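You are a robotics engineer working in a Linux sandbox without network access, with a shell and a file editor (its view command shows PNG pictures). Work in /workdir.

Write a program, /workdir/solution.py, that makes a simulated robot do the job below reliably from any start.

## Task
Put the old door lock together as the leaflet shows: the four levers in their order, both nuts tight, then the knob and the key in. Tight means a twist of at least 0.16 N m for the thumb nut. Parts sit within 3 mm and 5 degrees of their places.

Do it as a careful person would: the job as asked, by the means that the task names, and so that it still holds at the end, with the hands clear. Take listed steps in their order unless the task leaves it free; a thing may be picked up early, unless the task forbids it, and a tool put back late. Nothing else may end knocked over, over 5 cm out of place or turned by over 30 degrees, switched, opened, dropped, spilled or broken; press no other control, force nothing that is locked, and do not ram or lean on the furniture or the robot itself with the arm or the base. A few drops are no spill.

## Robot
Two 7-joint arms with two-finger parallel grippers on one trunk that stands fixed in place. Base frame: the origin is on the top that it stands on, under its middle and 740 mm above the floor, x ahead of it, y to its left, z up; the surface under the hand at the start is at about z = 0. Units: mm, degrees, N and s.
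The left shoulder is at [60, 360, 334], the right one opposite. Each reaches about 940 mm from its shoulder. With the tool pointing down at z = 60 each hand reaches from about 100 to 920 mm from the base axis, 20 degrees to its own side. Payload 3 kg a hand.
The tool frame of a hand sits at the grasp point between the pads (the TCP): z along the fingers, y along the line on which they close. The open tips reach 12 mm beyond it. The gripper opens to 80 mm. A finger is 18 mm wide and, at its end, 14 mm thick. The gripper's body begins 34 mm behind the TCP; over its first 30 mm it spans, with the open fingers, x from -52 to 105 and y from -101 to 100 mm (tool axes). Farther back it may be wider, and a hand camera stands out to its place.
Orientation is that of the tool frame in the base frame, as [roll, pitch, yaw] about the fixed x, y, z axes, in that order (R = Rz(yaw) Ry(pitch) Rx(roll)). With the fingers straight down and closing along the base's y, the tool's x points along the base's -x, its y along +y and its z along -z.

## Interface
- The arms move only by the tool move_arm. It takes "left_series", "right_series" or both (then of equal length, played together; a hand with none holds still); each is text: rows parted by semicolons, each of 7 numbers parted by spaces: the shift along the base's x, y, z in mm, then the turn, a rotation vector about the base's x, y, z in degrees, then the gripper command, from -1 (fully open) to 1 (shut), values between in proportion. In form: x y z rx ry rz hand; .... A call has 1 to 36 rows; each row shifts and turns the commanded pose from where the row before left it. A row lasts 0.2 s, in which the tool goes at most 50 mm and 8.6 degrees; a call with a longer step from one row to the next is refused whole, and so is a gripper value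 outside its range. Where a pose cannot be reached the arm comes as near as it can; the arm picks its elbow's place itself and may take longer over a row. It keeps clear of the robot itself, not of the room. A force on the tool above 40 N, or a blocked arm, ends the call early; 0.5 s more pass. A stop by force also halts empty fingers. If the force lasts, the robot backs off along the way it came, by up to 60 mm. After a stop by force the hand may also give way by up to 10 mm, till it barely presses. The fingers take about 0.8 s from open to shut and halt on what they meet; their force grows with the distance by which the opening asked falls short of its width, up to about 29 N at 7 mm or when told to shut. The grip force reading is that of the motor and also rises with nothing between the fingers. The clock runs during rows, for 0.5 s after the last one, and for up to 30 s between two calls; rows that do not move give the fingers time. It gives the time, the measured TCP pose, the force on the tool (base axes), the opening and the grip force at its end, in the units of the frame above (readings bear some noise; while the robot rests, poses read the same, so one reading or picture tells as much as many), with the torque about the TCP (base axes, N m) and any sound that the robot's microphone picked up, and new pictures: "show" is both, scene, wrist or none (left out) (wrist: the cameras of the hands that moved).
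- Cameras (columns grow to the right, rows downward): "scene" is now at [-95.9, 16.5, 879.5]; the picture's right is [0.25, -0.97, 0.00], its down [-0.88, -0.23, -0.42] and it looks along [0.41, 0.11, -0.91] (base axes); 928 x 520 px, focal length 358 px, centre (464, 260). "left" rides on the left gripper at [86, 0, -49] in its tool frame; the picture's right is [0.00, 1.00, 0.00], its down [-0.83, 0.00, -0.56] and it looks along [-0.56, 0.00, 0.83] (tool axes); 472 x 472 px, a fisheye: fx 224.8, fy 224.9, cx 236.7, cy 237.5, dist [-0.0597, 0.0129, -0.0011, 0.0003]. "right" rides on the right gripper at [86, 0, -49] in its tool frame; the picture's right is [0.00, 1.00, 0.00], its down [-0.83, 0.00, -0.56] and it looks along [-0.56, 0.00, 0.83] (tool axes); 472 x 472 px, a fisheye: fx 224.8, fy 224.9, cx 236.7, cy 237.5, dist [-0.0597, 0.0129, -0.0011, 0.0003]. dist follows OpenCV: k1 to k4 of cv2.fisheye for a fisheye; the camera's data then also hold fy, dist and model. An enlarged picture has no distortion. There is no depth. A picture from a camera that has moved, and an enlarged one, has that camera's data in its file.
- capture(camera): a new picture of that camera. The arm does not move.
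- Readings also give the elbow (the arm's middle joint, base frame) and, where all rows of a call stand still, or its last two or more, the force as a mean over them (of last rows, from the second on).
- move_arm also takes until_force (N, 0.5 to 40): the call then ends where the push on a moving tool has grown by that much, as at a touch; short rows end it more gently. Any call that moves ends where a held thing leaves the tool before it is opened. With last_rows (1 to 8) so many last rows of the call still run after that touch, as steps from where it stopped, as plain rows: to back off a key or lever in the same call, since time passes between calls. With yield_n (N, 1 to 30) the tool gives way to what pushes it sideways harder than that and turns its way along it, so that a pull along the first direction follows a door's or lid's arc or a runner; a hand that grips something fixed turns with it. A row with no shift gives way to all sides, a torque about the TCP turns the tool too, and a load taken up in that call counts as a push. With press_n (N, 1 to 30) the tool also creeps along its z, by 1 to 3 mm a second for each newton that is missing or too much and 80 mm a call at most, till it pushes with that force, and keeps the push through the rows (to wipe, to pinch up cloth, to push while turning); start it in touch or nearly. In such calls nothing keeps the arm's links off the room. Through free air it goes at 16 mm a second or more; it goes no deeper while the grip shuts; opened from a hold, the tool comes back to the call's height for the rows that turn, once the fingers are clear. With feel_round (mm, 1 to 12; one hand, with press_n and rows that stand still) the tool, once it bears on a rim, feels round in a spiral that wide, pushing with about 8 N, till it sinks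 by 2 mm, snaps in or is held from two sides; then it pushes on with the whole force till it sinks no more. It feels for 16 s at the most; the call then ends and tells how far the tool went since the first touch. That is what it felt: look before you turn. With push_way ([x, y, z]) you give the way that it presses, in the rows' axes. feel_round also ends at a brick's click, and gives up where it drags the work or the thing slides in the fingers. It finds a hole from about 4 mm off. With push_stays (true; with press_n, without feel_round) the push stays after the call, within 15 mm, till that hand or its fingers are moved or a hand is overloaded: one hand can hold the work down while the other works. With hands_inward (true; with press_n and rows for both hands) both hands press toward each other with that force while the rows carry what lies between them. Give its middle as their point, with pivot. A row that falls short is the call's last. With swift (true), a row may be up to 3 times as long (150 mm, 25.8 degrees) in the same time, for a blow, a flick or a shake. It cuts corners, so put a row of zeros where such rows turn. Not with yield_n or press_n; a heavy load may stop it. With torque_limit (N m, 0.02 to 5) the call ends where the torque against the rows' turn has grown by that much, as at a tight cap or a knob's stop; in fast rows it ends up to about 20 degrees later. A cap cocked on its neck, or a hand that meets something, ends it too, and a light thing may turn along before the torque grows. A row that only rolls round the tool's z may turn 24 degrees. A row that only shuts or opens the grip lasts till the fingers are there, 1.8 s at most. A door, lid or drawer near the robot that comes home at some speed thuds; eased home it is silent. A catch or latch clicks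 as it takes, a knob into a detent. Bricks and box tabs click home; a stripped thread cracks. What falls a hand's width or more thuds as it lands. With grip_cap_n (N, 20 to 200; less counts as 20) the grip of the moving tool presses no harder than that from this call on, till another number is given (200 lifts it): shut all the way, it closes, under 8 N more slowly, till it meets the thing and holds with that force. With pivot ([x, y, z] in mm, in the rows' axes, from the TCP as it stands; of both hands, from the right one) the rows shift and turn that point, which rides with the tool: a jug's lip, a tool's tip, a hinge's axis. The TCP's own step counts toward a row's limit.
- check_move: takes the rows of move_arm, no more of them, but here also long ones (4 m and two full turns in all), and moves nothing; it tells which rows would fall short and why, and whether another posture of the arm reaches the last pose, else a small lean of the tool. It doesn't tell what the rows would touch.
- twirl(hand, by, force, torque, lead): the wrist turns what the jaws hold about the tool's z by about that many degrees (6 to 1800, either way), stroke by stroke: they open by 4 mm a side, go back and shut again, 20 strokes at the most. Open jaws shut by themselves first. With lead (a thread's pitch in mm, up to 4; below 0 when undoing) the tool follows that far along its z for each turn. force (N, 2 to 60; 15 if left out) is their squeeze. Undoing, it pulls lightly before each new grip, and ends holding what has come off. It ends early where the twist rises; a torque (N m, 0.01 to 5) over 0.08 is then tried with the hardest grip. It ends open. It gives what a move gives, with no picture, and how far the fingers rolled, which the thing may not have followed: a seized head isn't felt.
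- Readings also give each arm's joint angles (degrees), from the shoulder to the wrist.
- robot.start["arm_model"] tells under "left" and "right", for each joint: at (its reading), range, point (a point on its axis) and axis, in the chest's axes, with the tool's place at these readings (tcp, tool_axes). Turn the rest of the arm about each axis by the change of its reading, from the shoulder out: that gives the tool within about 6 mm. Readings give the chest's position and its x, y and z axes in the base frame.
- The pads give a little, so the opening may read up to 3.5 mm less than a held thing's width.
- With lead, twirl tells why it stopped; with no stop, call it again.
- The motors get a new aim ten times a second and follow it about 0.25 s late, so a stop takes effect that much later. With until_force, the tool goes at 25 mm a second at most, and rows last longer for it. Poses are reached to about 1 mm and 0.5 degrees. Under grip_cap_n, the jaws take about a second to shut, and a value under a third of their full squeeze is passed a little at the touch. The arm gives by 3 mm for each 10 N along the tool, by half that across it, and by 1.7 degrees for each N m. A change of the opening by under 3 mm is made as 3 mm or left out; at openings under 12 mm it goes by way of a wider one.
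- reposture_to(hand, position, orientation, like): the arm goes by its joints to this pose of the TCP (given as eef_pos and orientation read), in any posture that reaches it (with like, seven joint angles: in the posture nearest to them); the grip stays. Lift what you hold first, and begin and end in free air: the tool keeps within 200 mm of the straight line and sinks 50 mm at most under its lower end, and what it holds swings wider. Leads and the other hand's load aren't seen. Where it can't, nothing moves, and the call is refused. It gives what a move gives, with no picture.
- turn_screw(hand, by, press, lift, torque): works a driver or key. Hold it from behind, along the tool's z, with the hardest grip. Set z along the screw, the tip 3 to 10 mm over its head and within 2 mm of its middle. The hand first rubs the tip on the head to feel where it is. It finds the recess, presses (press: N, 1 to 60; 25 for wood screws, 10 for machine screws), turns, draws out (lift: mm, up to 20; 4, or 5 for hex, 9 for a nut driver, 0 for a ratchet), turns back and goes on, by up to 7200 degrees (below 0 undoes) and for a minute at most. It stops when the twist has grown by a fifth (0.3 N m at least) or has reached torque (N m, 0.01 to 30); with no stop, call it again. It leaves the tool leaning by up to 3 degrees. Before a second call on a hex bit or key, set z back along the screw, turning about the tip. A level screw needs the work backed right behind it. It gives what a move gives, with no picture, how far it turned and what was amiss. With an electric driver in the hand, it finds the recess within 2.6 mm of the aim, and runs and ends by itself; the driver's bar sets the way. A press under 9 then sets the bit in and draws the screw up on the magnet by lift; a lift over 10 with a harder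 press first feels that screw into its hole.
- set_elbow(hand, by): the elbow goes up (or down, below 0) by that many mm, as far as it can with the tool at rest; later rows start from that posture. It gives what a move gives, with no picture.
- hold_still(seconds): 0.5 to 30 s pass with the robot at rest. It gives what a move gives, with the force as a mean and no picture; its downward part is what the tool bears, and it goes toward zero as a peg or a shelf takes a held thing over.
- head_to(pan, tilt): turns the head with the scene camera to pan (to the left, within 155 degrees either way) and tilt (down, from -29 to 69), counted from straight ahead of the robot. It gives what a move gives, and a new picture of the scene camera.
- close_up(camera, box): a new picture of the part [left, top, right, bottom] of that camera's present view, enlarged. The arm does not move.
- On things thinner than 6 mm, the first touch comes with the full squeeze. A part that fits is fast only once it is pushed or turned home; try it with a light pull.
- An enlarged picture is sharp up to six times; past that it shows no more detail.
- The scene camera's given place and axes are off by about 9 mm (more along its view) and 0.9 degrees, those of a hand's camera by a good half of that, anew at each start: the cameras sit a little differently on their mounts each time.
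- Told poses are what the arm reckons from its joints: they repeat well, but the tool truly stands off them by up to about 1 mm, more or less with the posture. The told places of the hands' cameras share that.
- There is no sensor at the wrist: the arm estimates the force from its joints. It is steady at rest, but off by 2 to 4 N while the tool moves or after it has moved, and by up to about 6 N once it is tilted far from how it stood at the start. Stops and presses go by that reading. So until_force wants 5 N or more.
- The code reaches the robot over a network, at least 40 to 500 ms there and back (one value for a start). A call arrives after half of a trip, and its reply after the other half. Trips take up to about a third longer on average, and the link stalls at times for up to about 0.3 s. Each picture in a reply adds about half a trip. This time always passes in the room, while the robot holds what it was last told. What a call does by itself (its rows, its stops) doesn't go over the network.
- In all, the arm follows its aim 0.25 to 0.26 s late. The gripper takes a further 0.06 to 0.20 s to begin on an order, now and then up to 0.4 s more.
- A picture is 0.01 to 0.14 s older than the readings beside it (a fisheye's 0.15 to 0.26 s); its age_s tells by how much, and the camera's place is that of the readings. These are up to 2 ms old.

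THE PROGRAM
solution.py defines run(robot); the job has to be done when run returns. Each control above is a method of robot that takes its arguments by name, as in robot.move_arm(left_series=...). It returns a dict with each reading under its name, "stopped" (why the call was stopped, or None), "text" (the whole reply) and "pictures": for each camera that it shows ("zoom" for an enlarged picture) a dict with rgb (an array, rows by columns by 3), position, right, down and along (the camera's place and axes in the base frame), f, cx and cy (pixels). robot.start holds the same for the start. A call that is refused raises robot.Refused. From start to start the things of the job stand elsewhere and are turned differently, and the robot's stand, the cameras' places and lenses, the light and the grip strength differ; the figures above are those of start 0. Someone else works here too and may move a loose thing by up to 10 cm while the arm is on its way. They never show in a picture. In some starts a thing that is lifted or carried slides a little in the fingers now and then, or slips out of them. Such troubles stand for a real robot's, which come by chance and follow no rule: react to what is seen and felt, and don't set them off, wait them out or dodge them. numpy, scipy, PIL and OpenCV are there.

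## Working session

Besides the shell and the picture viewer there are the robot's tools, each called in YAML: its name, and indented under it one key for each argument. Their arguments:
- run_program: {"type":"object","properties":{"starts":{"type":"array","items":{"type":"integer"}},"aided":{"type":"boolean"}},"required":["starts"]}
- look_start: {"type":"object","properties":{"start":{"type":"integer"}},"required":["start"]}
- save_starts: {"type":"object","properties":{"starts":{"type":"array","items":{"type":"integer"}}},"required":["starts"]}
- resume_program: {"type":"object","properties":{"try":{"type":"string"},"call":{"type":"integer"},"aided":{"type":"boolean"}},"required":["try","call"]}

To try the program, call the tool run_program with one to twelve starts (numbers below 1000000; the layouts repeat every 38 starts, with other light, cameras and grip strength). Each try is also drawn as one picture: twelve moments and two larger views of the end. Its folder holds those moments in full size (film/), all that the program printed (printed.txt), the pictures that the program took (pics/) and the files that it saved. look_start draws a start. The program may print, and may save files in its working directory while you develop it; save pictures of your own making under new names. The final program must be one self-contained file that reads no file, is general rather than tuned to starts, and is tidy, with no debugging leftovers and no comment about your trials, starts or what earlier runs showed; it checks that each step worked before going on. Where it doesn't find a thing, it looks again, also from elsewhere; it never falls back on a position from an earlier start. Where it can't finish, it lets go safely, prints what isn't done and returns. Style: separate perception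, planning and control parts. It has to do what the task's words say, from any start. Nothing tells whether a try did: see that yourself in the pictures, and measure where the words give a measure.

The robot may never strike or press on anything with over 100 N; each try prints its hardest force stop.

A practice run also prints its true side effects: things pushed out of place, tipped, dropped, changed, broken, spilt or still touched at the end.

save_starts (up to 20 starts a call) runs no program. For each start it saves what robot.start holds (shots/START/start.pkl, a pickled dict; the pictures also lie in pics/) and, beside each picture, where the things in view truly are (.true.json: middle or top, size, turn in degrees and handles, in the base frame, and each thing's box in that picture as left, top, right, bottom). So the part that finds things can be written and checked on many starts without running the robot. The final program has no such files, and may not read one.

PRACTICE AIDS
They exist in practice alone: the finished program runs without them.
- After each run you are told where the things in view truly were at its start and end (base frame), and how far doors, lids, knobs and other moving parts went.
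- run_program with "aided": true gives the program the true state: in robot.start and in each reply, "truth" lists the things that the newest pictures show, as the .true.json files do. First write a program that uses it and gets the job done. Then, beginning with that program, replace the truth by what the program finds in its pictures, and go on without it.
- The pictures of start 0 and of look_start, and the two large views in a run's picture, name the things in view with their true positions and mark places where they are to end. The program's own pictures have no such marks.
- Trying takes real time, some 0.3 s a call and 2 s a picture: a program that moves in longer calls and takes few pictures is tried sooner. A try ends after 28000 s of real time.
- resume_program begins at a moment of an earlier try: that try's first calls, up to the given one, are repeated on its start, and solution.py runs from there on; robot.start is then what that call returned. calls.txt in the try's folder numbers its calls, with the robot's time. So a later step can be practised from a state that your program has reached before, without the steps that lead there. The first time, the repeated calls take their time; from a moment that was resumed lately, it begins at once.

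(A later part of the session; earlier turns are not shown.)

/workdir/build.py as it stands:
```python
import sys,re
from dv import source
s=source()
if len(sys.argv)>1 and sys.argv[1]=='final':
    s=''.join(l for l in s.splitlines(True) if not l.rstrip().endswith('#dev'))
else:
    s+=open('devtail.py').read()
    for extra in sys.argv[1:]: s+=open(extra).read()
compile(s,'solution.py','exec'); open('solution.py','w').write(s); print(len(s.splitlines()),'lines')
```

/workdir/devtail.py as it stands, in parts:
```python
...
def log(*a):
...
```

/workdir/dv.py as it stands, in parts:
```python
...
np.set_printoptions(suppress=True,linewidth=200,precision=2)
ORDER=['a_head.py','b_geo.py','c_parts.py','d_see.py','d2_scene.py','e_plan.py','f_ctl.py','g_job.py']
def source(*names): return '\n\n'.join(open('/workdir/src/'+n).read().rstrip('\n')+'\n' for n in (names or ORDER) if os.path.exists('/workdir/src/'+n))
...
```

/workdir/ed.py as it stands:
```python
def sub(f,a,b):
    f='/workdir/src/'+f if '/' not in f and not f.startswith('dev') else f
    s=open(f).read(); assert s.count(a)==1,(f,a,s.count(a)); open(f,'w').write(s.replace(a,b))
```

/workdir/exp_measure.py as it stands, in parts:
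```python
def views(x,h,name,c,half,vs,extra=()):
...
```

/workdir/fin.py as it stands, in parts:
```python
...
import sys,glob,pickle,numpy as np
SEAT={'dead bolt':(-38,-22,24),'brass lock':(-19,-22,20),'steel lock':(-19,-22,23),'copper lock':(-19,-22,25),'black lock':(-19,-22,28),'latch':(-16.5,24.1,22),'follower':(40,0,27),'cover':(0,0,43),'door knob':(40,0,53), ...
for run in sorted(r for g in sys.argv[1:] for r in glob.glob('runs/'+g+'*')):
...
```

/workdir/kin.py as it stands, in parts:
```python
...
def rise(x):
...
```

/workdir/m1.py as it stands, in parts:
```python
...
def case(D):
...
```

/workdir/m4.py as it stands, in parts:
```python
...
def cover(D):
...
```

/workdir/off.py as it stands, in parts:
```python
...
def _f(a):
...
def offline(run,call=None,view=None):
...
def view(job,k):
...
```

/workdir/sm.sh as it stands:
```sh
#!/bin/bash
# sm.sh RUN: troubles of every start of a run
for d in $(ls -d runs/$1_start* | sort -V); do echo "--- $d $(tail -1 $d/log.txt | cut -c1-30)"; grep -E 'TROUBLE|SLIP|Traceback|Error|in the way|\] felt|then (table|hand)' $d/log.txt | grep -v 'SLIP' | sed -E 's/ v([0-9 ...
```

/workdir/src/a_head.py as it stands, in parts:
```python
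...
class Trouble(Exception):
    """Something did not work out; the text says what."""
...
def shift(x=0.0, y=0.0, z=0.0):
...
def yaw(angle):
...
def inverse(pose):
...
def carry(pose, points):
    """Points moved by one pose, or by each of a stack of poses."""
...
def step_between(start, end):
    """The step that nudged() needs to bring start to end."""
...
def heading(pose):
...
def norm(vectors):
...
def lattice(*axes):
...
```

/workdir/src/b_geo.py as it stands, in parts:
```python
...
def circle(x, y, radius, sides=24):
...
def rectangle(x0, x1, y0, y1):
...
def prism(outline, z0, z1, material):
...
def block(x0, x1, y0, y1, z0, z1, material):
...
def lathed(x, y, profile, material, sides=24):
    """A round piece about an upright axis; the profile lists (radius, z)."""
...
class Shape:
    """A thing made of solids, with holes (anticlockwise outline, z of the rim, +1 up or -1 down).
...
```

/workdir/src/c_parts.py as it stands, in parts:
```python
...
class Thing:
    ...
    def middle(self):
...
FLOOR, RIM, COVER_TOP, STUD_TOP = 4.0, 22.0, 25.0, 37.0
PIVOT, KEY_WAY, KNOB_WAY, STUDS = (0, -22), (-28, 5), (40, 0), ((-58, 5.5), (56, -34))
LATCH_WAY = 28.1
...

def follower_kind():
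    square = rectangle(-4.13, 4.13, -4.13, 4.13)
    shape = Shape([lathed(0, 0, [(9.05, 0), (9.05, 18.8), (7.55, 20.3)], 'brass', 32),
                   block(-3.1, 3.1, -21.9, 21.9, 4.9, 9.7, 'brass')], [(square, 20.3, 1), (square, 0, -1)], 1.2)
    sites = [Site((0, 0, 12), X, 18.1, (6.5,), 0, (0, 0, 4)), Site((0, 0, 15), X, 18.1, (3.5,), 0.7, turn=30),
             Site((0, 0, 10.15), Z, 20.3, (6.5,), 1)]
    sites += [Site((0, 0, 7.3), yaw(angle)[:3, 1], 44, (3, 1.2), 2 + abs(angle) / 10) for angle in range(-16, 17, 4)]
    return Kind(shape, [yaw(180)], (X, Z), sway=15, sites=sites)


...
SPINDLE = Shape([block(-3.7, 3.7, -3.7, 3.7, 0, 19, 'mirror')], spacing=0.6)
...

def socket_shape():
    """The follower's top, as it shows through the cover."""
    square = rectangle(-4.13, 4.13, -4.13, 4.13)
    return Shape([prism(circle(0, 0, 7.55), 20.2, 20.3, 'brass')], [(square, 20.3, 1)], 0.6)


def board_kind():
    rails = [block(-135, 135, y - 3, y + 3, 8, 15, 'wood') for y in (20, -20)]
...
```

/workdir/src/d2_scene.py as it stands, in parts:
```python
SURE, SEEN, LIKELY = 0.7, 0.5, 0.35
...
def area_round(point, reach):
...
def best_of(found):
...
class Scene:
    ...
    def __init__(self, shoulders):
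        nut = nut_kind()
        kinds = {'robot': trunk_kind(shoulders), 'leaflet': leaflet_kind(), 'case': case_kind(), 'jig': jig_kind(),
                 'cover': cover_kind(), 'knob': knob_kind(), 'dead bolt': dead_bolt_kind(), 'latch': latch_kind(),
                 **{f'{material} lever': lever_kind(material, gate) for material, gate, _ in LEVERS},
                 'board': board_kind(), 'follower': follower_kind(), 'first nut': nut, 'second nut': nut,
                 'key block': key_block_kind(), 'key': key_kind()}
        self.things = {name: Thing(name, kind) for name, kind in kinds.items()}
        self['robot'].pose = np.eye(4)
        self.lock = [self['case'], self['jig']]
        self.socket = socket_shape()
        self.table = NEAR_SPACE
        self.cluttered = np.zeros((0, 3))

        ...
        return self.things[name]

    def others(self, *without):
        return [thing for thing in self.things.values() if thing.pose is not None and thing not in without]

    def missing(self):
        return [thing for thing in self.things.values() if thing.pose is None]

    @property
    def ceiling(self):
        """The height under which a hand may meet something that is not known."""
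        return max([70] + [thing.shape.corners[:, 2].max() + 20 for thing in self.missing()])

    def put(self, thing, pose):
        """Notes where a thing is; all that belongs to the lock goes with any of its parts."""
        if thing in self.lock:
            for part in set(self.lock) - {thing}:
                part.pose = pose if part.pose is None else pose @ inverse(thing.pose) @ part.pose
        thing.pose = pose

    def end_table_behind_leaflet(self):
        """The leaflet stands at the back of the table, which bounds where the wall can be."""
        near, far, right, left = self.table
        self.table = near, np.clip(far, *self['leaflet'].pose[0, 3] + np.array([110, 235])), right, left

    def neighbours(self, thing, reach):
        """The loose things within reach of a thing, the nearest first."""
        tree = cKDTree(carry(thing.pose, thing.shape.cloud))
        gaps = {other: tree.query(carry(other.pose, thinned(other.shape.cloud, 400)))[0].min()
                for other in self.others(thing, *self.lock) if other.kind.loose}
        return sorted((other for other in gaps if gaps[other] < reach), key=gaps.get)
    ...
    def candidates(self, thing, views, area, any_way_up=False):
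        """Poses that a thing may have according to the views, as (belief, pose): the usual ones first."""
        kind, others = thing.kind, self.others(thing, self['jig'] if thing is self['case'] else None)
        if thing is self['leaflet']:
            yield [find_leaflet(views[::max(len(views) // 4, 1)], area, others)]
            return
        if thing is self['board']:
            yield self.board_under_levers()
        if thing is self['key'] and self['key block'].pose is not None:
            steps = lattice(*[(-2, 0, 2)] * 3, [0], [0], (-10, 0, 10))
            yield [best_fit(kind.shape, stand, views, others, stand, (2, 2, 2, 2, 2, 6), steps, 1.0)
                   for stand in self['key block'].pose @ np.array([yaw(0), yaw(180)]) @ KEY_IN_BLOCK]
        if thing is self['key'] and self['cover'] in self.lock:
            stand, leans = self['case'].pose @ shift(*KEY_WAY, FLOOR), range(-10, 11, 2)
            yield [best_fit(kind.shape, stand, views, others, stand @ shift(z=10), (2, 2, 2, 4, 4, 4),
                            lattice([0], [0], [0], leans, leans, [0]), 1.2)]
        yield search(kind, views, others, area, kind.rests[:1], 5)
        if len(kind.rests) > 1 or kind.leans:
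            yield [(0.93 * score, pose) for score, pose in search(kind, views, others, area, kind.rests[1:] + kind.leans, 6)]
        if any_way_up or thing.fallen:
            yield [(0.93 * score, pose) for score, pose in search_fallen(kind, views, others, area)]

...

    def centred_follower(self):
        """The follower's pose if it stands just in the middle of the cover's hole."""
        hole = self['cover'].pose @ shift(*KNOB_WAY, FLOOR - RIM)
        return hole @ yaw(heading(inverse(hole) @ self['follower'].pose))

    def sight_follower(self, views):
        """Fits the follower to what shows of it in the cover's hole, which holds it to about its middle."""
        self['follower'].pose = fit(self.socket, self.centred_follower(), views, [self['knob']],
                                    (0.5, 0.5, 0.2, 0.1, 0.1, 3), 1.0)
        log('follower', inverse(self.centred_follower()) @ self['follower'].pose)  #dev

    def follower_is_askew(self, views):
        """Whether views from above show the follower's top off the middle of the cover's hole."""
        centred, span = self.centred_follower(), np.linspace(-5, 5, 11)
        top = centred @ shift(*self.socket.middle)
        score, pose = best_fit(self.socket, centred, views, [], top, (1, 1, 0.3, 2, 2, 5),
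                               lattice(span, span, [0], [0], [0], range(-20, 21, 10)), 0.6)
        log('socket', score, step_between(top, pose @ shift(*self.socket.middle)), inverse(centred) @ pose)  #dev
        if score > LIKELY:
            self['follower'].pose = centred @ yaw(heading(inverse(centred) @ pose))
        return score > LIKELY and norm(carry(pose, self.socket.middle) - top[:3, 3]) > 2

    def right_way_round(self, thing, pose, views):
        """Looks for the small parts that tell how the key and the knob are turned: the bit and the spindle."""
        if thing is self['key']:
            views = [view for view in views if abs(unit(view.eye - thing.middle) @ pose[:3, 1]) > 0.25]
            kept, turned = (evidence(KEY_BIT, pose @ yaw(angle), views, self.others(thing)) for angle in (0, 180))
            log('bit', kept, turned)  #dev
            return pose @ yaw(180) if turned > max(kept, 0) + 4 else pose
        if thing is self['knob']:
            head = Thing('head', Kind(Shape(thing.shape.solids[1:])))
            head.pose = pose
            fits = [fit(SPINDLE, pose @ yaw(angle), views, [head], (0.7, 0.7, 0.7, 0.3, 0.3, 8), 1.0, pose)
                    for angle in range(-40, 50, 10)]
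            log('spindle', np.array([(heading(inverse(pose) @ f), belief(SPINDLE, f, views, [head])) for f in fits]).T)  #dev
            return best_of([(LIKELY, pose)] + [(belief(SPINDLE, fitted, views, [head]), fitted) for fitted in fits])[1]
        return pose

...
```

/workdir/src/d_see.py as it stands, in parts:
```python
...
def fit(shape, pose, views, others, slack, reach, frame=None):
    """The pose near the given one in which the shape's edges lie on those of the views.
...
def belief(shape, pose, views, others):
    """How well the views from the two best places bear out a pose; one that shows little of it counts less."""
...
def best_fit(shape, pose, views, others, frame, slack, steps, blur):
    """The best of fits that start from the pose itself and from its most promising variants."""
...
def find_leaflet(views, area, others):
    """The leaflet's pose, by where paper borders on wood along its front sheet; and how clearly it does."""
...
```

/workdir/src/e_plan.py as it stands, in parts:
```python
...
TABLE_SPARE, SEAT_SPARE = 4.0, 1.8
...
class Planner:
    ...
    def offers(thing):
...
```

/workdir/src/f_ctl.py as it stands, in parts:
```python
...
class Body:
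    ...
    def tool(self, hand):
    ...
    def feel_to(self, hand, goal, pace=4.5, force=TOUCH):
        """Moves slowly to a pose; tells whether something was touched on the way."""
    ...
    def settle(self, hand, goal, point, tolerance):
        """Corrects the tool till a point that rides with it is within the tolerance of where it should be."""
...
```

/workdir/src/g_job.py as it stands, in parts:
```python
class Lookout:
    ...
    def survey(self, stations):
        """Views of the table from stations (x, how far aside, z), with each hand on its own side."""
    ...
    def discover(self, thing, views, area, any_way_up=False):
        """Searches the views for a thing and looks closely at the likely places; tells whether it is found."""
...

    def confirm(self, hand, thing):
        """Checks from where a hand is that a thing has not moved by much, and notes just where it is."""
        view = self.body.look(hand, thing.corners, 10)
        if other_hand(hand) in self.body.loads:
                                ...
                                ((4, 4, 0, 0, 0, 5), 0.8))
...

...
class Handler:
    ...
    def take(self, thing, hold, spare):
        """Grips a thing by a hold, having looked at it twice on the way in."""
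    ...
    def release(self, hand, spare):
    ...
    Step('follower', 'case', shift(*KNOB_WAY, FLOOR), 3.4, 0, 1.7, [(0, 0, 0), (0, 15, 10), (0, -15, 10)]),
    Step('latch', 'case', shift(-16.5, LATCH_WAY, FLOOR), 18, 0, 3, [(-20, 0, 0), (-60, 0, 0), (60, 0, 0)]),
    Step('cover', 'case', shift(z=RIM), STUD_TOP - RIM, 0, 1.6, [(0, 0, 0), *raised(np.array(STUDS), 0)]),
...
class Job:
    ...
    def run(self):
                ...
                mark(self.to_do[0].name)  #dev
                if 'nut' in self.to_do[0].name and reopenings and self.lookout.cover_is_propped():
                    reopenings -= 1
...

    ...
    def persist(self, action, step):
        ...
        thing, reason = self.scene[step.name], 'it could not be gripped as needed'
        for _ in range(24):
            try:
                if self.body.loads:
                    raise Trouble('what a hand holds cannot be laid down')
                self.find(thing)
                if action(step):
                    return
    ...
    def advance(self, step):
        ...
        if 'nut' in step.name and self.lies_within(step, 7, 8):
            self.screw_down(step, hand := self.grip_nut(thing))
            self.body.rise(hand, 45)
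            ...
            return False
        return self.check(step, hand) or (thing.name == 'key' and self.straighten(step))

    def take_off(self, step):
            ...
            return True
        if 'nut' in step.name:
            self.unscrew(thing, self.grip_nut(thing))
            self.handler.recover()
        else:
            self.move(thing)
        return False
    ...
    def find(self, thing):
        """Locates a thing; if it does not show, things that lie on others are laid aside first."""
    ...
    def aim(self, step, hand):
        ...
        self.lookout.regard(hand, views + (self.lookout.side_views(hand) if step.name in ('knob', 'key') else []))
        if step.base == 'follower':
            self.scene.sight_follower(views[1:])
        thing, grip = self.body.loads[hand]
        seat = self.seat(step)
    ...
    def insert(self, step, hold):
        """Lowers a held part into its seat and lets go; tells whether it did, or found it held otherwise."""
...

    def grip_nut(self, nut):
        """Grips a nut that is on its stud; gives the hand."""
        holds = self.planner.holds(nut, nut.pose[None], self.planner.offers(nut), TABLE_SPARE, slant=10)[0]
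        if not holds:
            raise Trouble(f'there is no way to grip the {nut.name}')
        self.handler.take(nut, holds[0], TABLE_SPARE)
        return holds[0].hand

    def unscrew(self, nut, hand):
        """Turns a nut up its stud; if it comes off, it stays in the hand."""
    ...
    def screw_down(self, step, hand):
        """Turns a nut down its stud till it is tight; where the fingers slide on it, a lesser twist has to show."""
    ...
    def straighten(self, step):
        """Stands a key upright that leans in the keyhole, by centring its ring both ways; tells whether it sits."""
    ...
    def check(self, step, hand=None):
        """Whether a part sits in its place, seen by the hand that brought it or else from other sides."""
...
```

```bash
cd /workdir && cp -r src /tmp/src_048 && cat > /tmp/e.py <<'EOF'
import sys; sys.path.insert(0,'/workdir')
from ed import sub
sub('d2_scene.py','''    def centred_follower(self):
        """The follower's pose if it stands just in the middle of the cover's hole."""
        hole = self['cover'].pose @ shift(*KNOB_WAY, FLOOR - RIM)
        return hole @ yaw(heading(inverse(hole) @ self['follower'].pose))

    def sight_follower(self, views):
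        """Fits the follower to what shows of it in the cover's hole, which holds it to about its middle."""
        self['follower'].pose = fit(self.socket, self.centred_follower(), views, [self['knob']],
                                    (0.5, 0.5, 0.2, 0.1, 0.1, 3), 1.0)
        log('follower', inverse(self.centred_follower()) @ self['follower'].pose)  #dev

    def follower_is_askew(self, views):
        """Whether views from above show the follower's top off the middle of the cover's hole."""
        centred, span = self.centred_follower(), np.linspace(-5, 5, 11)
        top = centred @ shift(*self.socket.middle)
        score, pose = best_fit(self.socket, centred, views, [], top, (1, 1, 0.3, 2, 2, 5),
                               lattice(span, span, [0], [0], [0], range(-20, 21, 10)), 0.6)
        log('socket', score, step_between(top, pose @ shift(*self.socket.middle)), inverse(centred) @ pose)  #dev
        if score > LIKELY:
            self['follower'].pose = centred @ yaw(heading(inverse(centred) @ pose))
        return score > LIKELY and norm(carry(pose, self.socket.middle) - top[:3, 3]) > 2
''','''    @property
    def square_follower(self):
        """The follower's pose if it stands square in the middle of the cover's hole."""
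        return self['cover'].pose @ shift(*KNOB_WAY, FLOOR - RIM)

    def follower_is_askew(self, views):
        """Notes from views from above how the follower is turned; tells whether its top is off the cover's hole."""
        square, span = self.square_follower, np.linspace(-5, 5, 11)
        top = square @ shift(*SOCKET.middle)
        score, pose = best_fit(SOCKET, square, views, [], top, (1, 1, 0.3, 2, 2, 5),
                               lattice(span, span, [0], [0], [0], range(-20, 21, 10)), 0.6)
        log('socket', score, inverse(square) @ pose)  #dev
        self['follower'].pose = square @ yaw(heading(inverse(square) @ pose) if score > LIKELY else 0)
        return score > LIKELY and norm(carry(pose, SOCKET.middle) - top[:3, 3]) > 2
''')
sub('d2_scene.py','''        self.socket = socket_shape()
''','')
sub('c_parts.py','''def socket_shape():
    """The follower's top, as it shows through the cover."""
    square = rectangle(-4.13, 4.13, -4.13, 4.13)
    return Shape([prism(circle(0, 0, 7.55), 20.2, 20.3, 'brass')], [(square, 20.3, 1)], 0.6)


''','')
sub('c_parts.py','''def follower_kind():
    square = rectangle(-4.13, 4.13, -4.13, 4.13)
    shape = Shape([lathed(0, 0, [(9.05, 0), (9.05, 18.8), (7.55, 20.3)], 'brass', 32),
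                   block(-3.1, 3.1, -21.9, 21.9, 4.9, 9.7, 'brass')], [(square, 20.3, 1), (square, 0, -1)], 1.2)
''','''SQUARE = rectangle(-4.13, 4.13, -4.13, 4.13)
# The follower's top, as it shows through the cover.
SOCKET = Shape([prism(circle(0, 0, 7.55), 20.2, 20.3, 'brass')], [(SQUARE, 20.3, 1)], 0.6)


def follower_kind():
    shape = Shape([lathed(0, 0, [(9.05, 0), (9.05, 18.8), (7.55, 20.3)], 'brass', 32),
                   block(-3.1, 3.1, -21.9, 21.9, 4.9, 9.7, 'brass')], [(SQUARE, 20.3, 1), (SQUARE, 0, -1)], 1.2)
''')
sub('d2_scene.py','''            fits = [fit(SPINDLE, pose @ yaw(angle), views, [head], (0.7, 0.7, 0.7, 0.3, 0.3, 8), 1.0, pose)
                    for angle in range(-40, 50, 10)]
            log('spindle', np.array([(heading(inverse(pose) @ f), belief(SPINDLE, f, views, [head])) for f in fits]).T)  #dev
            return best_of([(LIKELY, pose)] + [(belief(SPINDLE, fitted, views, [head]), fitted) for fitted in fits])[1]
''','''            for _, own in itertools.groupby(views, lambda view: view.camera):
                own = list(own)
                fits = [fit(SPINDLE, pose @ yaw(angle), own, [head], (0.7, 0.7, 0.7, 0.3, 0.3, 8), 1.0, pose)
                        for angle in range(-40, 50, 10)]
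                score, fitted = best_of([(belief(SPINDLE, fitted, own, [head]), fitted) for fitted in fits])
                log('spindle', score, inverse(pose) @ fitted)  #dev
                if score > LIKELY + 0.04:
                    return fitted
''')
sub('d2_scene.py','''        kind, others = thing.kind, self.others(thing, self['jig'] if thing is self['case'] else None)
        if thing is self['leaflet']:
            yield [find_leaflet(views[::max(len(views) // 4, 1)], area, others)]
            return
''','''        kind, others = thing.kind, self.others(thing, self['jig'] if thing is self['case'] else None)
        if thing is self['leaflet']:
            yield [find_leaflet(views[::max(len(views) // 4, 1)], area, others)]
            return
        low, high = np.reshape(self.table, (2, 2)).T
        area = tuple(np.clip(np.reshape(area, (2, 2)).T, low + 30, high - 30).T.ravel())
''')
sub('g_job.py','''        if step.base == 'follower':
            self.scene.sight_follower(views[1:])
''','')
sub('g_job.py','''        if 'nut' in step.name:
            self.screw_down(step, hand)
        else:
            self.handler.release(hand, SEAT_SPARE)
''','''        if step.name == 'knob':
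            self.turn_square(hand)
        if 'nut' in step.name:
            self.screw_down(step, hand)
        else:
            self.handler.release(hand, SEAT_SPARE)
''')
sub('g_job.py','''    def grip_nut(self, nut):
        """Grips a nut that is on its stud; gives the hand."""
        holds = self.planner.holds(nut, nut.pose[None], self.planner.offers(nut), TABLE_SPARE, slant=10)[0]
        if not holds:
            raise Trouble(f'there is no way to grip the {nut.name}')
        self.handler.take(nut, holds[0], TABLE_SPARE)
        return holds[0].hand
''','''    def turn_square(self, hand):
        """Turns the seated knob till the follower, which goes with it, stands square to the case."""
        follower, square = self.scene['follower'], self.scene.square_follower
        turn = square @ yaw(-heading(inverse(square) @ follower.pose)) @ inverse(square)
        self.body.feel_to(hand, turn @ self.body.tool(hand))
        follower.pose = square

    def grip_in_lock(self, thing, spare=TABLE_SPARE, slant=10):
        """Grips a part where it sits; gives the hand."""
        holds = self.planner.holds(thing, thing.pose[None], self.planner.offers(thing), spare, slant=slant)[0]
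        if not holds:
            raise Trouble(f'there is no way to grip the {thing.name}')
        self.handler.take(thing, holds[0], spare)
        return holds[0].hand

    def slide_home(self, step):
        """Moves the latch, which is free to slide, well to the middle of its place; tells whether it sits."""
        latch = self.scene[step.name]
        for _ in range(2):
            seat = self.seat(step)
            miss = (inverse(seat) @ latch.pose)[0, 3]
            log('latch miss', miss)  #dev
            if abs(miss) < 1.0:
                break
            hand = self.grip_in_lock(latch, SEAT_SPARE, 35)
            self.body.settle(hand, shift(*-miss * seat[:3, 0]) @ self.body.tool(hand), np.zeros(3), 0.3)
            self.handler.release(hand, SEAT_SPARE)
            self.body.rise(hand, 45)
            if not self.check(step, hand):
                return False
        return True
''')
sub('g_job.py','hand := self.grip_nut(thing)','hand := self.grip_in_lock(thing)')
sub('g_job.py','self.unscrew(thing, self.grip_nut(thing))','self.unscrew(thing, self.grip_in_lock(thing))')
sub('g_job.py','''        return self.check(step, hand) or (thing.name == 'key' and self.straighten(step))
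''','''        if not self.check(step, hand):
            return step.name == 'key' and self.straighten(step)
        return step.name != 'latch' or self.slide_home(step)
''')
sub('g_job.py',"shift(-16.5, LATCH_WAY, FLOOR)","shift(-16.1, LATCH_WAY, FLOOR)")
sub('g_job.py',"""if 'nut' in self.to_do[0].name and reopenings and""","""if self.to_do[0].name.endswith(('nut', 'knob')) and reopenings and""")
sub('g_job.py','''        for _ in range(24):
            try:
                if self.body.loads:
                    raise Trouble('what a hand holds cannot be laid down')
                self.find(thing)
''','''        for count in range(1, 25):
            try:
                if self.body.loads:
                    raise Trouble('what a hand holds cannot be laid down')
                if count % 5 == 0:
                    self.lookout.reconsider(thing)
                self.find(thing)
''')
sub('g_job.py','''    def confirm(self, hand, thing):
''','''    def reconsider(self, thing):
        """Looks over the whole table again for a thing away from the lock, which may have been mistaken."""
        believed = thing.pose
        if believed is not None and norm(thing.middle - self.scene['case'].middle) > 100:
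            thing.pose = None
            if not self.discover(thing, self.survey(self.STATIONS[0]), self.scene.table):
                thing.pose = believed

    def confirm(self, hand, thing):
''')
EOF
python3 /tmp/e.py && sed -i "s/(-16.5,24.1,22)/(-16.1,24.1,22)/" fin.py && python3 build.py && grep -n "socket\b\|centred_follower" src/*.py; sed -n '/def cover_is_propped/,/def place_is_free/p' src/g_job.py
```

```text
2718 lines
src/d2_scene.py:168:        log('socket', score, inverse(square) @ pose)  #dev
    def cover_is_propped(self):
        """Whether the follower has come out of the cover's hole, so that it holds the cover up."""
        views = self.views_of(carry(self.scene['cover'].pose, [*KNOB_WAY, 0]), 70, 220, [0])
        return bool(views) and self.sight_lock(views) and self.scene.follower_is_askew(views)

    def place_is_free(self, hand, thing, pose):
```

```bash
cd /workdir && cat > /tmp/e.py <<'EOF'
import sys; sys.path.insert(0,'/workdir')
from ed import sub
sub('g_job.py','''        turn = square @ yaw(-heading(inverse(square) @ follower.pose)) @ inverse(square)
        self.body.feel_to(hand, turn @ self.body.tool(hand))
''','''        angle = (heading(inverse(square) @ follower.pose) + 90) % 180 - 90
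        self.body.feel_to(hand, square @ yaw(-angle) @ inverse(square) @ self.body.tool(hand))
''')
EOF
python3 /tmp/e.py && python3 build.py && cat > /tmp/t.py <<'EOF'
from off import *
from off import _f
job=offline('042_start11',view=42); s=job.scene
views=[view(job,k) for k in range(20)]
th=s['steel lever']; th.pose=None
for f in s.candidates(th,views,s.table): print([ '%.2f %s'%(a,_f(p)) for a,p in sorted(f,key=lambda x:-x[0])[:3]])
for f in s.candidates(th,views[:3],area_round((0,-1200),50),True): print(f)
job=offline('047',view=60); s=job.scene; v=view(job,59); print(s.follower_is_askew([v]), _f(s['follower'].pose))
job=offline('047',view=77); s=job.scene; print(_f(s.right_way_round(s['knob'],s['knob'].pose,[view(job,k) for k in (75,76,77)])))
EOF
OPENBLAS_NUM_THREADS=1 python3 /tmp/t.py
```

```text
2718 lines
['0.55 <325.7 268.3 3.9 | 34.0 -2.2 157.9>', '0.39 <326.3 269.7 5.9 | 2.5 -0.4 157.8>', '0.39 <128.5 -472.7 19.1 | -6.5 -4.3 -174.5>']
['0.48 <45.8 -446.1 18.8 | 0.7 17.6 -6.8>', '0.45 <504.4 474.0 10.1 | -9.9 -15.7 94.9>', '0.42 <69.9 452.5 40.7 | 3.0 -14.5 11.5>']
[]
[]
[]
socket 1.02 <-0.8 0.7 0.1 | -0.1 -0.1 -0.8>
False <300.0 8.0 16.4 | 0.0 -0.1 -90.7>
spindle 0.49 <-0.0 0.6 0.4 | -0.0 -0.0 -0.3>
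<299.5 9.0 46.7 | -0.6 -0.0 -91.5>
```

run_program:
  starts: [4,9,14,16,17,18]
  aided: true

```text
start 4: the program ran to its end; ended at 1810 s after 768 calls; force stops 0; side effects: none; picture: runs/049_start4/film.png
truly, at the start (base frame, mm): dead bolt middle [189.0, -23.0, 20.0], turned -19.0 degrees; brass lock lever middle [240.0, 195.0, 16.0], turned -2.0 degrees; steel lock lever middle [236.0, 95.0, 16.0], turned -2.0 degrees; copper lock lever middle [242.0, 245.0, 16.0], turned -2.0 degrees; black lock lever middle [238.0, 145.0, 16.0], turned -2.0 degrees; latch bolt middle [339.0, 101.0, 11.0], turned -18.0 degrees; brass follower middle [373.0, 6.0, 11.0], turned -54.0 degrees; lock cover middle [262.0, -422.0, 9.0], turned -37.0 degrees; white door knob middle [630.0, -335.0, 33.0], turned -178.0 degrees; iron door key middle [415.0, -501.0, 43.0], turned -94.0 degrees; thumb nut middle [320.0, -587.0, 8.0], turned 80.0 degrees; thumb nut middle [116.0, -257.0, 8.0], turned -90.0 degrees; leaflet middle [616.0, -70.0, 133.0], turned -94.0 degrees; knob block middle [418.0, -453.0, 13.0], turned -94.0 degrees; lock case middle [350.0, -150.0, 30.0], turned -90.0 degrees; lock parts board middle [239.0, 120.0, 8.0], turned -92.0 degrees
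truly, at the end (base frame, mm): dead bolt middle [328.0, -112.0, 24.0], turned -91.0 degrees; brass lock lever middle [328.0, -130.0, 20.0], turned -90.0 degrees; latch bolt middle [374.0, -133.0, 22.0], turned -90.0 degrees; brass follower middle [349.0, -190.0, 27.0], turned 90.0 degrees; lock cover middle [349.0, -150.0, 43.0], turned -90.0 degrees; white door knob middle [349.0, -190.0, 53.0], turned -87.0 degrees; iron door key middle [354.0, -122.0, 54.0], turned -90.0 degrees; thumb nut middle [316.0, -206.0, 45.0], turned -34.0 degrees; thumb nut middle [356.0, -92.0, 45.0], turned -147.0 degrees

start 9: the program ran to its end; ended at 1543 s after 617 calls; force stops 0; side effects: none; picture: runs/049_start9/film.png
truly, at the start (base frame, mm): dead bolt middle [358.0, 234.0, 21.0], turned 138.0 degrees; brass lock lever middle [325.0, 293.0, 16.0], turned -15.0 degrees; steel lock lever middle [298.0, 197.0, 16.0], turned -15.0 degrees; copper lock lever middle [338.0, 342.0, 16.0], turned -15.0 degrees; black lock lever middle [310.0, 246.0, 16.0], turned -16.0 degrees; latch bolt middle [277.0, 327.0, 14.0], turned -104.0 degrees; brass follower middle [336.0, -238.0, 11.0], turned -130.0 degrees; lock cover middle [184.0, -558.0, 9.0], turned -176.0 degrees; white door knob middle [141.0, -231.0, 33.0], turned -25.0 degrees; iron door key middle [235.0, -391.0, 43.0], turned -98.0 degrees; thumb nut middle [378.0, -151.0, 8.0], turned -116.0 degrees; thumb nut middle [41.0, -477.0, 8.0], turned -109.0 degrees; leaflet middle [543.0, -18.0, 133.0], turned -90.0 degrees; lock case middle [250.0, -100.0, 30.0], turned -90.0 degrees; knob block middle [242.0, -343.0, 13.0], turned -98.0 degrees
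truly, at the end (base frame, mm): dead bolt middle [228.0, -63.0, 24.0], turned -90.0 degrees; brass lock lever middle [228.0, -81.0, 20.0], turned -90.0 degrees; copper lock lever middle [228.0, -81.0, 25.0], turned -90.0 degrees; lock cover middle [249.0, -100.0, 43.0], turned -91.0 degrees; white door knob middle [249.0, -140.0, 53.0], turned -1.0 degrees; iron door key middle [255.0, -72.0, 54.0], turned -90.0 degrees; thumb nut middle [215.0, -156.0, 45.0], turned -179.0 degrees; thumb nut middle [256.0, -42.0, 45.0], turned 74.0 degrees

start 14: the program ran to its end; ended at 1508 s after 678 calls; force stops 0; side effects: none; picture: runs/049_start14/film.png
truly, at the start (base frame, mm): dead bolt middle [372.0, 393.0, 16.0], turned -53.0 degrees; brass lock lever middle [295.0, 353.0, 16.0], turned -22.0 degrees; steel lock lever middle [258.0, 260.0, 16.0], turned -22.0 degrees; copper lock lever middle [314.0, 399.0, 16.0], turned -22.0 degrees; black lock lever middle [277.0, 307.0, 16.0], turned -22.0 degrees; latch bolt middle [341.0, 220.0, 11.0], turned 40.0 degrees; brass follower middle [513.0, 327.0, 11.0], turned 176.0 degrees; lock cover middle [324.0, -276.0, 9.0], turned -88.0 degrees; white door knob middle [91.0, -228.0, 33.0], turned -140.0 degrees; iron door key middle [471.0, -246.0, 43.0], turned -102.0 degrees; thumb nut middle [199.0, 61.0, 8.0], turned 47.0 degrees; thumb nut middle [259.0, -419.0, 8.0], turned -124.0 degrees; leaflet middle [653.0, -25.0, 133.0], turned -93.0 degrees; knob block middle [481.0, -198.0, 13.0], turned -102.0 degrees; lock case middle [350.0, 0.0, 30.0], turned -90.0 degrees; lock parts board middle [269.0, 283.0, 8.0], turned -112.0 degrees
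truly, at the end (base frame, mm): dead bolt middle [328.0, 39.0, 24.0], turned -90.0 degrees; brass lock lever middle [327.0, 19.0, 20.0], turned -91.0 degrees; steel lock lever middle [327.0, 19.0, 23.0], turned -90.0 degrees; copper lock lever middle [328.0, 19.0, 25.0], turned -90.0 degrees; black lock lever middle [328.0, 19.0, 28.0], turned -91.0 degrees; latch bolt middle [374.0, 17.0, 22.0], turned -90.0 degrees; brass follower middle [350.0, -39.0, 27.0], turned 92.0 degrees; lock cover middle [350.0, 1.0, 43.0], turned -90.0 degrees; white door knob middle [350.0, -39.0, 53.0], turned 0.0 degrees; iron door key middle [355.0, 28.0, 54.0], turned -90.0 degrees; thumb nut middle [315.0, -55.0, 45.0], turned 115.0 degrees; thumb nut middle [355.0, 59.0, 45.0], turned 52.0 degrees

start 16: the program ran to its end; ended at 1424 s after 565 calls; force stops 0; side effects: none; picture: runs/049_start16/film.png
truly, at the start (base frame, mm): dead bolt middle [225.0, 87.0, 8.0], turned 40.0 degrees; brass lock lever middle [376.0, 298.0, 16.0], turned -1.0 degrees; steel lock lever middle [374.0, 198.0, 16.0], turned -1.0 degrees; copper lock lever middle [377.0, 348.0, 16.0], turned -1.0 degrees; black lock lever middle [375.0, 248.0, 16.0], turned -1.0 degrees; latch bolt middle [497.0, 337.0, 11.0], turned -179.0 degrees; brass follower middle [437.0, -219.0, 11.0], turned 80.0 degrees; lock cover middle [241.0, -298.0, 9.0], turned -170.0 degrees; white door knob middle [511.0, -389.0, 33.0], turned -157.0 degrees; iron door key middle [418.0, -383.0, 43.0], turned -75.0 degrees; thumb nut middle [501.0, -507.0, 8.0], turned -89.0 degrees; leaflet middle [601.0, -104.0, 133.0], turned -94.0 degrees; knob block middle [406.0, -336.0, 13.0], turned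 -75.0 degrees; lock parts board middle [377.0, 223.0, 8.0], turned -91.0 degrees; lock case middle [350.0, -100.0, 30.0], turned -90.0 degrees
truly, at the end (base frame, mm): dead bolt middle [328.0, -61.0, 24.0], turned -91.0 degrees; brass lock lever middle [328.0, -80.0, 20.0], turned -90.0 degrees; steel lock lever middle [328.0, -81.0, 23.0], turned -90.0 degrees; copper lock lever middle [328.0, -81.0, 25.0], turned -91.0 degrees; black lock lever middle [328.0, -81.0, 28.0], turned -91.0 degrees; latch bolt middle [374.0, -84.0, 22.0], turned -90.0 degrees; brass follower middle [350.0, -140.0, 27.0], turned 89.0 degrees; lock cover middle [350.0, -100.0, 43.0], turned -90.0 degrees; white door knob middle [350.0, -141.0, 53.0], turned -91.0 degrees; iron door key middle [355.0, -73.0, 54.0], turned -89.0 degrees; thumb nut middle [356.0, -42.0, 45.0], turned -97.0 degrees; thumb nut middle [315.0, -155.0, 45.0], turned -118.0 degrees

start 17: the program ran to its end; ended at 1601 s after 604 calls; force stops 0; side effects: none; picture: runs/049_start17/film.png
truly, at the start (base frame, mm): dead bolt middle [202.0, 290.0, 26.0], turned -167.0 degrees; brass lock lever middle [217.0, 242.0, 16.0], turned 3.0 degrees; steel lock lever middle [222.0, 143.0, 16.0], turned 3.0 degrees; black lock lever middle [222.0, 194.0, 16.0], turned 3.0 degrees; latch bolt middle [119.0, 175.0, 14.0], turned 14.0 degrees; brass follower middle [467.0, -75.0, 11.0], turned -141.0 degrees; lock cover middle [316.0, -361.0, 9.0], turned -83.0 degrees; white door knob middle [167.0, -175.0, 33.0], turned -47.0 degrees; iron door key middle [426.0, -370.0, 43.0], turned -95.0 degrees; thumb nut middle [551.0, -428.0, 8.0], turned 72.0 degrees; thumb nut middle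 [391.0, -487.0, 8.0], turned 157.0 degrees; knob block middle [429.0, -322.0, 13.0], turned -95.0 degrees; leaflet middle [621.0, -27.0, 133.0], turned -94.0 degrees; lock case middle [350.0, -100.0, 30.0], turned -90.0 degrees; lock parts board middle [223.0, 168.0, 8.0], turned -87.0 degrees
truly, at the end (base frame, mm): dead bolt middle [329.0, -62.0, 24.0], turned -89.0 degrees; brass lock lever middle [329.0, -81.0, 20.0], turned -90.0 degrees; steel lock lever middle [329.0, -81.0, 23.0], turned -89.0 degrees; black lock lever middle [329.0, -82.0, 28.0], turned -90.0 degrees; brass follower middle [351.0, -139.0, 27.0], turned 93.0 degrees; lock cover middle [351.0, -100.0, 43.0], turned -90.0 degrees; white door knob middle [351.0, -140.0, 53.0], turned 0.0 degrees; iron door key middle [356.0, -73.0, 55.0], turned -91.0 degrees; thumb nut middle [356.0, -42.0, 45.0], turned 140.0 degrees; thumb nut middle [317.0, -156.0, 45.0], turned -141.0 degrees

start 18: the program ran to its end; ended at 1678 s after 656 calls; force stops 0; side effects: none; picture: runs/049_start18/film.png
truly, at the start (base frame, mm): dead bolt middle [287.0, 283.0, 26.0], turned -5.0 degrees; brass lock lever middle [263.0, 288.0, 16.0], turned 19.0 degrees; steel lock lever middle [296.0, 194.0, 16.0], turned 19.0 degrees; copper lock lever middle [246.0, 336.0, 16.0], turned 19.0 degrees; black lock lever middle [279.0, 241.0, 16.0], turned 19.0 degrees; latch bolt middle [264.0, 52.0, 9.0], turned -14.0 degrees; brass follower middle [482.0, -46.0, 11.0], turned -138.0 degrees; lock cover middle [297.0, -279.0, 9.0], turned 82.0 degrees; white door knob middle [322.0, -464.0, 33.0], turned 122.0 degrees; iron door key middle [417.0, -325.0, 43.0], turned -117.0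 degrees; thumb nut middle [197.0, -202.0, 8.0], turned 52.0 degrees; thumb nut middle [197.0, -386.0, 8.0], turned 131.0 degrees; leaflet middle [621.0, -113.0, 133.0], turned -91.0 degrees; knob block middle [439.0, -282.0, 13.0], turned -117.0 degrees; lock case middle [350.0, -100.0, 30.0], turned -90.0 degrees; lock parts board middle [289.0, 218.0, 8.0], turned -71.0 degrees
truly, at the end (base frame, mm): dead bolt middle [328.0, -62.0, 24.0], turned -90.0 degrees; brass lock lever middle [327.0, -81.0, 20.0], turned -90.0 degrees; steel lock lever middle [328.0, -81.0, 23.0], turned -90.0 degrees; copper lock lever middle [328.0, -81.0, 25.0], turned -91.0 degrees; black lock lever middle [328.0, -81.0, 28.0], turned -91.0 degrees; latch bolt middle [374.0, -85.0, 22.0], turned -90.0 degrees; brass follower middle [349.0, -139.0, 27.0], turned 94.0 degrees; lock cover middle [349.0, -100.0, 43.0], turned -90.0 degrees; white door knob middle [349.0, -139.0, 53.0], turned -177.0 degrees; iron door key middle [354.0, -72.0, 54.0], turned -91.0 degrees; thumb nut middle [355.0, -42.0, 45.0], turned -101.0 degrees; thumb nut middle [315.0, -156.0, 45.0], turned -95.0 degrees
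```

```bash
cd /workdir; python3 fin.py 049; ./sm.sh 049; grep -h "socket\|latch miss" runs/049*/log.txt | cut -c1-100 | tr -s ' '; python3 kn.py 049 | cut -c1-200
```

```text
049_start14 dea 1/0/0 bra 1/-1/0 ste 1/0/0 cop 1/0/0 bla 1/-1/0 lat 1/0/0 fol 1/2/0 cov 1/0/0 kno 1/0/0 key 1/0/0 [45.0, 45.0]
049_start16 dea 1/-1/0 bra 1/0/0 ste 0/0/0 cop 0/-1/0 bla 0/-1/0 lat 0/0/0 fol 0/-1/0 cov 0/0/0 kno 1/-1/0 key 1/1/0 [45.0, 45.0]
049_start17 dea 1/1/0 bra 1/0/0 ste 1/1/0 cop 1/0/0 bla 1/0/0 lat 1/0/0 fol 1/3/0 cov 1/0/0 kno 1/0/0 key 2/-1/1 [45.0, 45.0]
049_start18 dea 1/0/0 bra 0/0/0 ste 1/0/0 cop 1/-1/0 bla 1/-1/0 lat 1/0/0 fol 1/4/0! cov 0/0/0 kno 1/3/0 key 0/-1/0 [45.0, 45.0]
049_start4 dea 0/-1/0 bra 1/0/0 ste 0/-1/0 cop 0/0/0 bla 0/-1/0 lat 1/0/0 fol 1/0/0 cov 1/0/0 kno 1/3/0 key 1/0/0 [45.0, 45.0]
049_start9 dea 2/1/0 bra 1/1/0 ste 1/0/0 cop 1/1/0 bla 1/1/0 lat 0/0/0 fol 0/0/0 cov 1/0/0 kno 0/0/0 key 0/1/0 [45.0, 45.0]
--- runs/049_start4 [768 v250 2678s] ===== end (49
[306 v108] felt [ 1.17 0.1 0.26 0.08 0.84 -0.07] [0.3, 1.0, 1.4];[391 v140] then table;[421 v146] ! the first nut slipped out of the fingers ;[449 v152] ! the first nut slipped out of the fingers ;[472 v159] then hand;[488 v165] then table;[490 v165] ! the first nut slipped out of the fingers ;[536 v190] then table;[560 v197] then table;[629 v214] then table;[675 v225] felt [-0.73 0.45 4.78 -0.08 0.08 -0. ] [1.5, -0.6, 0.3];

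--- runs/049_start9 [615 v195 2236s] ===== end (50
[164 v63] felt [-0.77 0.01 0.85 0.18 -0.37 -1.25] [0.4, -0.5, 2.3];[285 v101] felt [-0.42 0.35 1.1 0.24 -0.12 -0.24] [0.2, 0.2, 4.1];[414 v141] then table;[528 v168] then table;

--- runs/049_start14 [674 v213 2303s] ===== end (47
[308 v111] ! the latch is no longer where it was ;[348 v120] felt [ 0.75 0.58 0.49 -3.22 1.2 -0.27] [-0.4, -0.7, 1.3];[408 v142] then table;[511 v169] then table;

--- runs/049_start16 [564 v188 2219s] ===== end (47
[181 v72] felt [-0.32 0.88 4.19 -0.59 -0.15 0.07] [1.6, -1.1, 2.5];[424 v149] then table;

--- runs/049_start17 [600 v211 2265s] ===== end (46
[360 v133] then hand;[377 v139] then table;

--- runs/049_start18 [652 v228 2479s] ===== end (47
[345 v137] then table;[436 v169] ! the first nut is no longer where it was ;[514 v188] then table;[517 v189] then table;

[352 v122 902s] latch miss -0.03
[396 v139 1001s] socket 1.01 <0.6 0.3 0.0 | 0.0 -0.1 1.3>
[458 v156 1556s] socket 1.01 <0.5 0.2 0.1 | 0.1 -0.0 1.8>
[498 v166 2003s] socket 1.02 <0.5 0.1 0.1 | 0.0 -0.0 1.2>
[327 v119 894s] latch miss -0.18
[371 v136 1000s] socket 0.96 <-0.5 0.1 0.2 | 0.1 -0.0 0.6>
[407 v146 1505s] socket 0.97 <-0.5 -0.1 0.2 | -0.0 -0.1 0.5>
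[477 v163 2044s] socket 0.99 <-0.7 -0.3 0.2 | -0.0 0.1 0.8>
[416 v152 1139s] latch miss 0.53
[452 v169 1224s] socket 1.02 <-0.5 -0.7 0.1 | -0.1 -0.0 -0.3>
[494 v179 1713s] socket 1.01 <0.6 -0.4 0.0 | 0.0 0.1 2.4>
[527 v189 2120s] socket 1.02 <0.6 -0.4 0.0 | -0.0 -0.0 2.8>
[391 v150 1196s] latch miss 0.58
[431 v167 1280s] socket 1.00 <0.1 0.7 -0.0 | 0.1 -0.2 0.5>
[498 v185 1784s] socket 0.95 <0.2 0.7 0.2 | 0.1 -0.1 1.0>
[572 v203 2300s] socket 0.95 <0.4 0.8 0.2 | 0.2 -0.1 0.7>
[342 v119 893s] latch miss -0.24
[380 v137 1002s] socket 0.97 <-0.5 0.7 0.2 | 0.1 0.0 0.3>
[613 v211 2012s] socket 0.99 <-0.4 0.7 0.2 | 0.1 0.0 -6.6>
[690 v228 2519s] socket 0.99 <-0.4 0.8 0.2 | 0.1 0.1 -7.3>
[351 v121 938s] latch miss 0.39
[398 v138 1053s] socket 0.98 <-0.1 0.3 0.2 | 0.0 0.2 -0.6>
[474 v155 1592s] socket 0.93 <0.1 0.4 0.2 | 0.1 0.1 -0.9>
[514 v165 2033s] socket 0.94 <0.1 0.5 0.2 | 0.2 0.3 -0.8>
049_start14 168l:-0.3 169l:0.2 170l:0.2 175l:-0.2 176l:0.1 177l:0.1 178r:-0.5 179l:-0.9 180l:-0.9 181r:-0.5
049_start16 165r:13.8 166r:14.6 167r:14.6 168l:0.9 169r:0.3 170r:0.3 171l:0.5 172r:0.8 173r:0.8 174l:0.7
049_start17 191l:-0.7 192l:-0.4 193l:-0.4 194r:-0.1 195l:0.3 196l:0.3 197r:0.4
049_start18 205r:-31.5 206r:-31.5 207r:-31.5 208l:0.2 209r:-0.4 210r:-0.4 211l:-1.3 212r:-1.8 213r:-1.8 214l:-3.3
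049_start4 230r:-0.0 231r:0.7 232r:0.7 233l:-1.0 234r:-1.0 235r:-1.0 236l:-2.0
049_start9 167l:5.0 168l:0.2 169l:0.2 174l:-0.3 175l:0.6 176l:0.6 177r:-0.1 178l:-0.1 179l:-0.1 180r:-0.3
```

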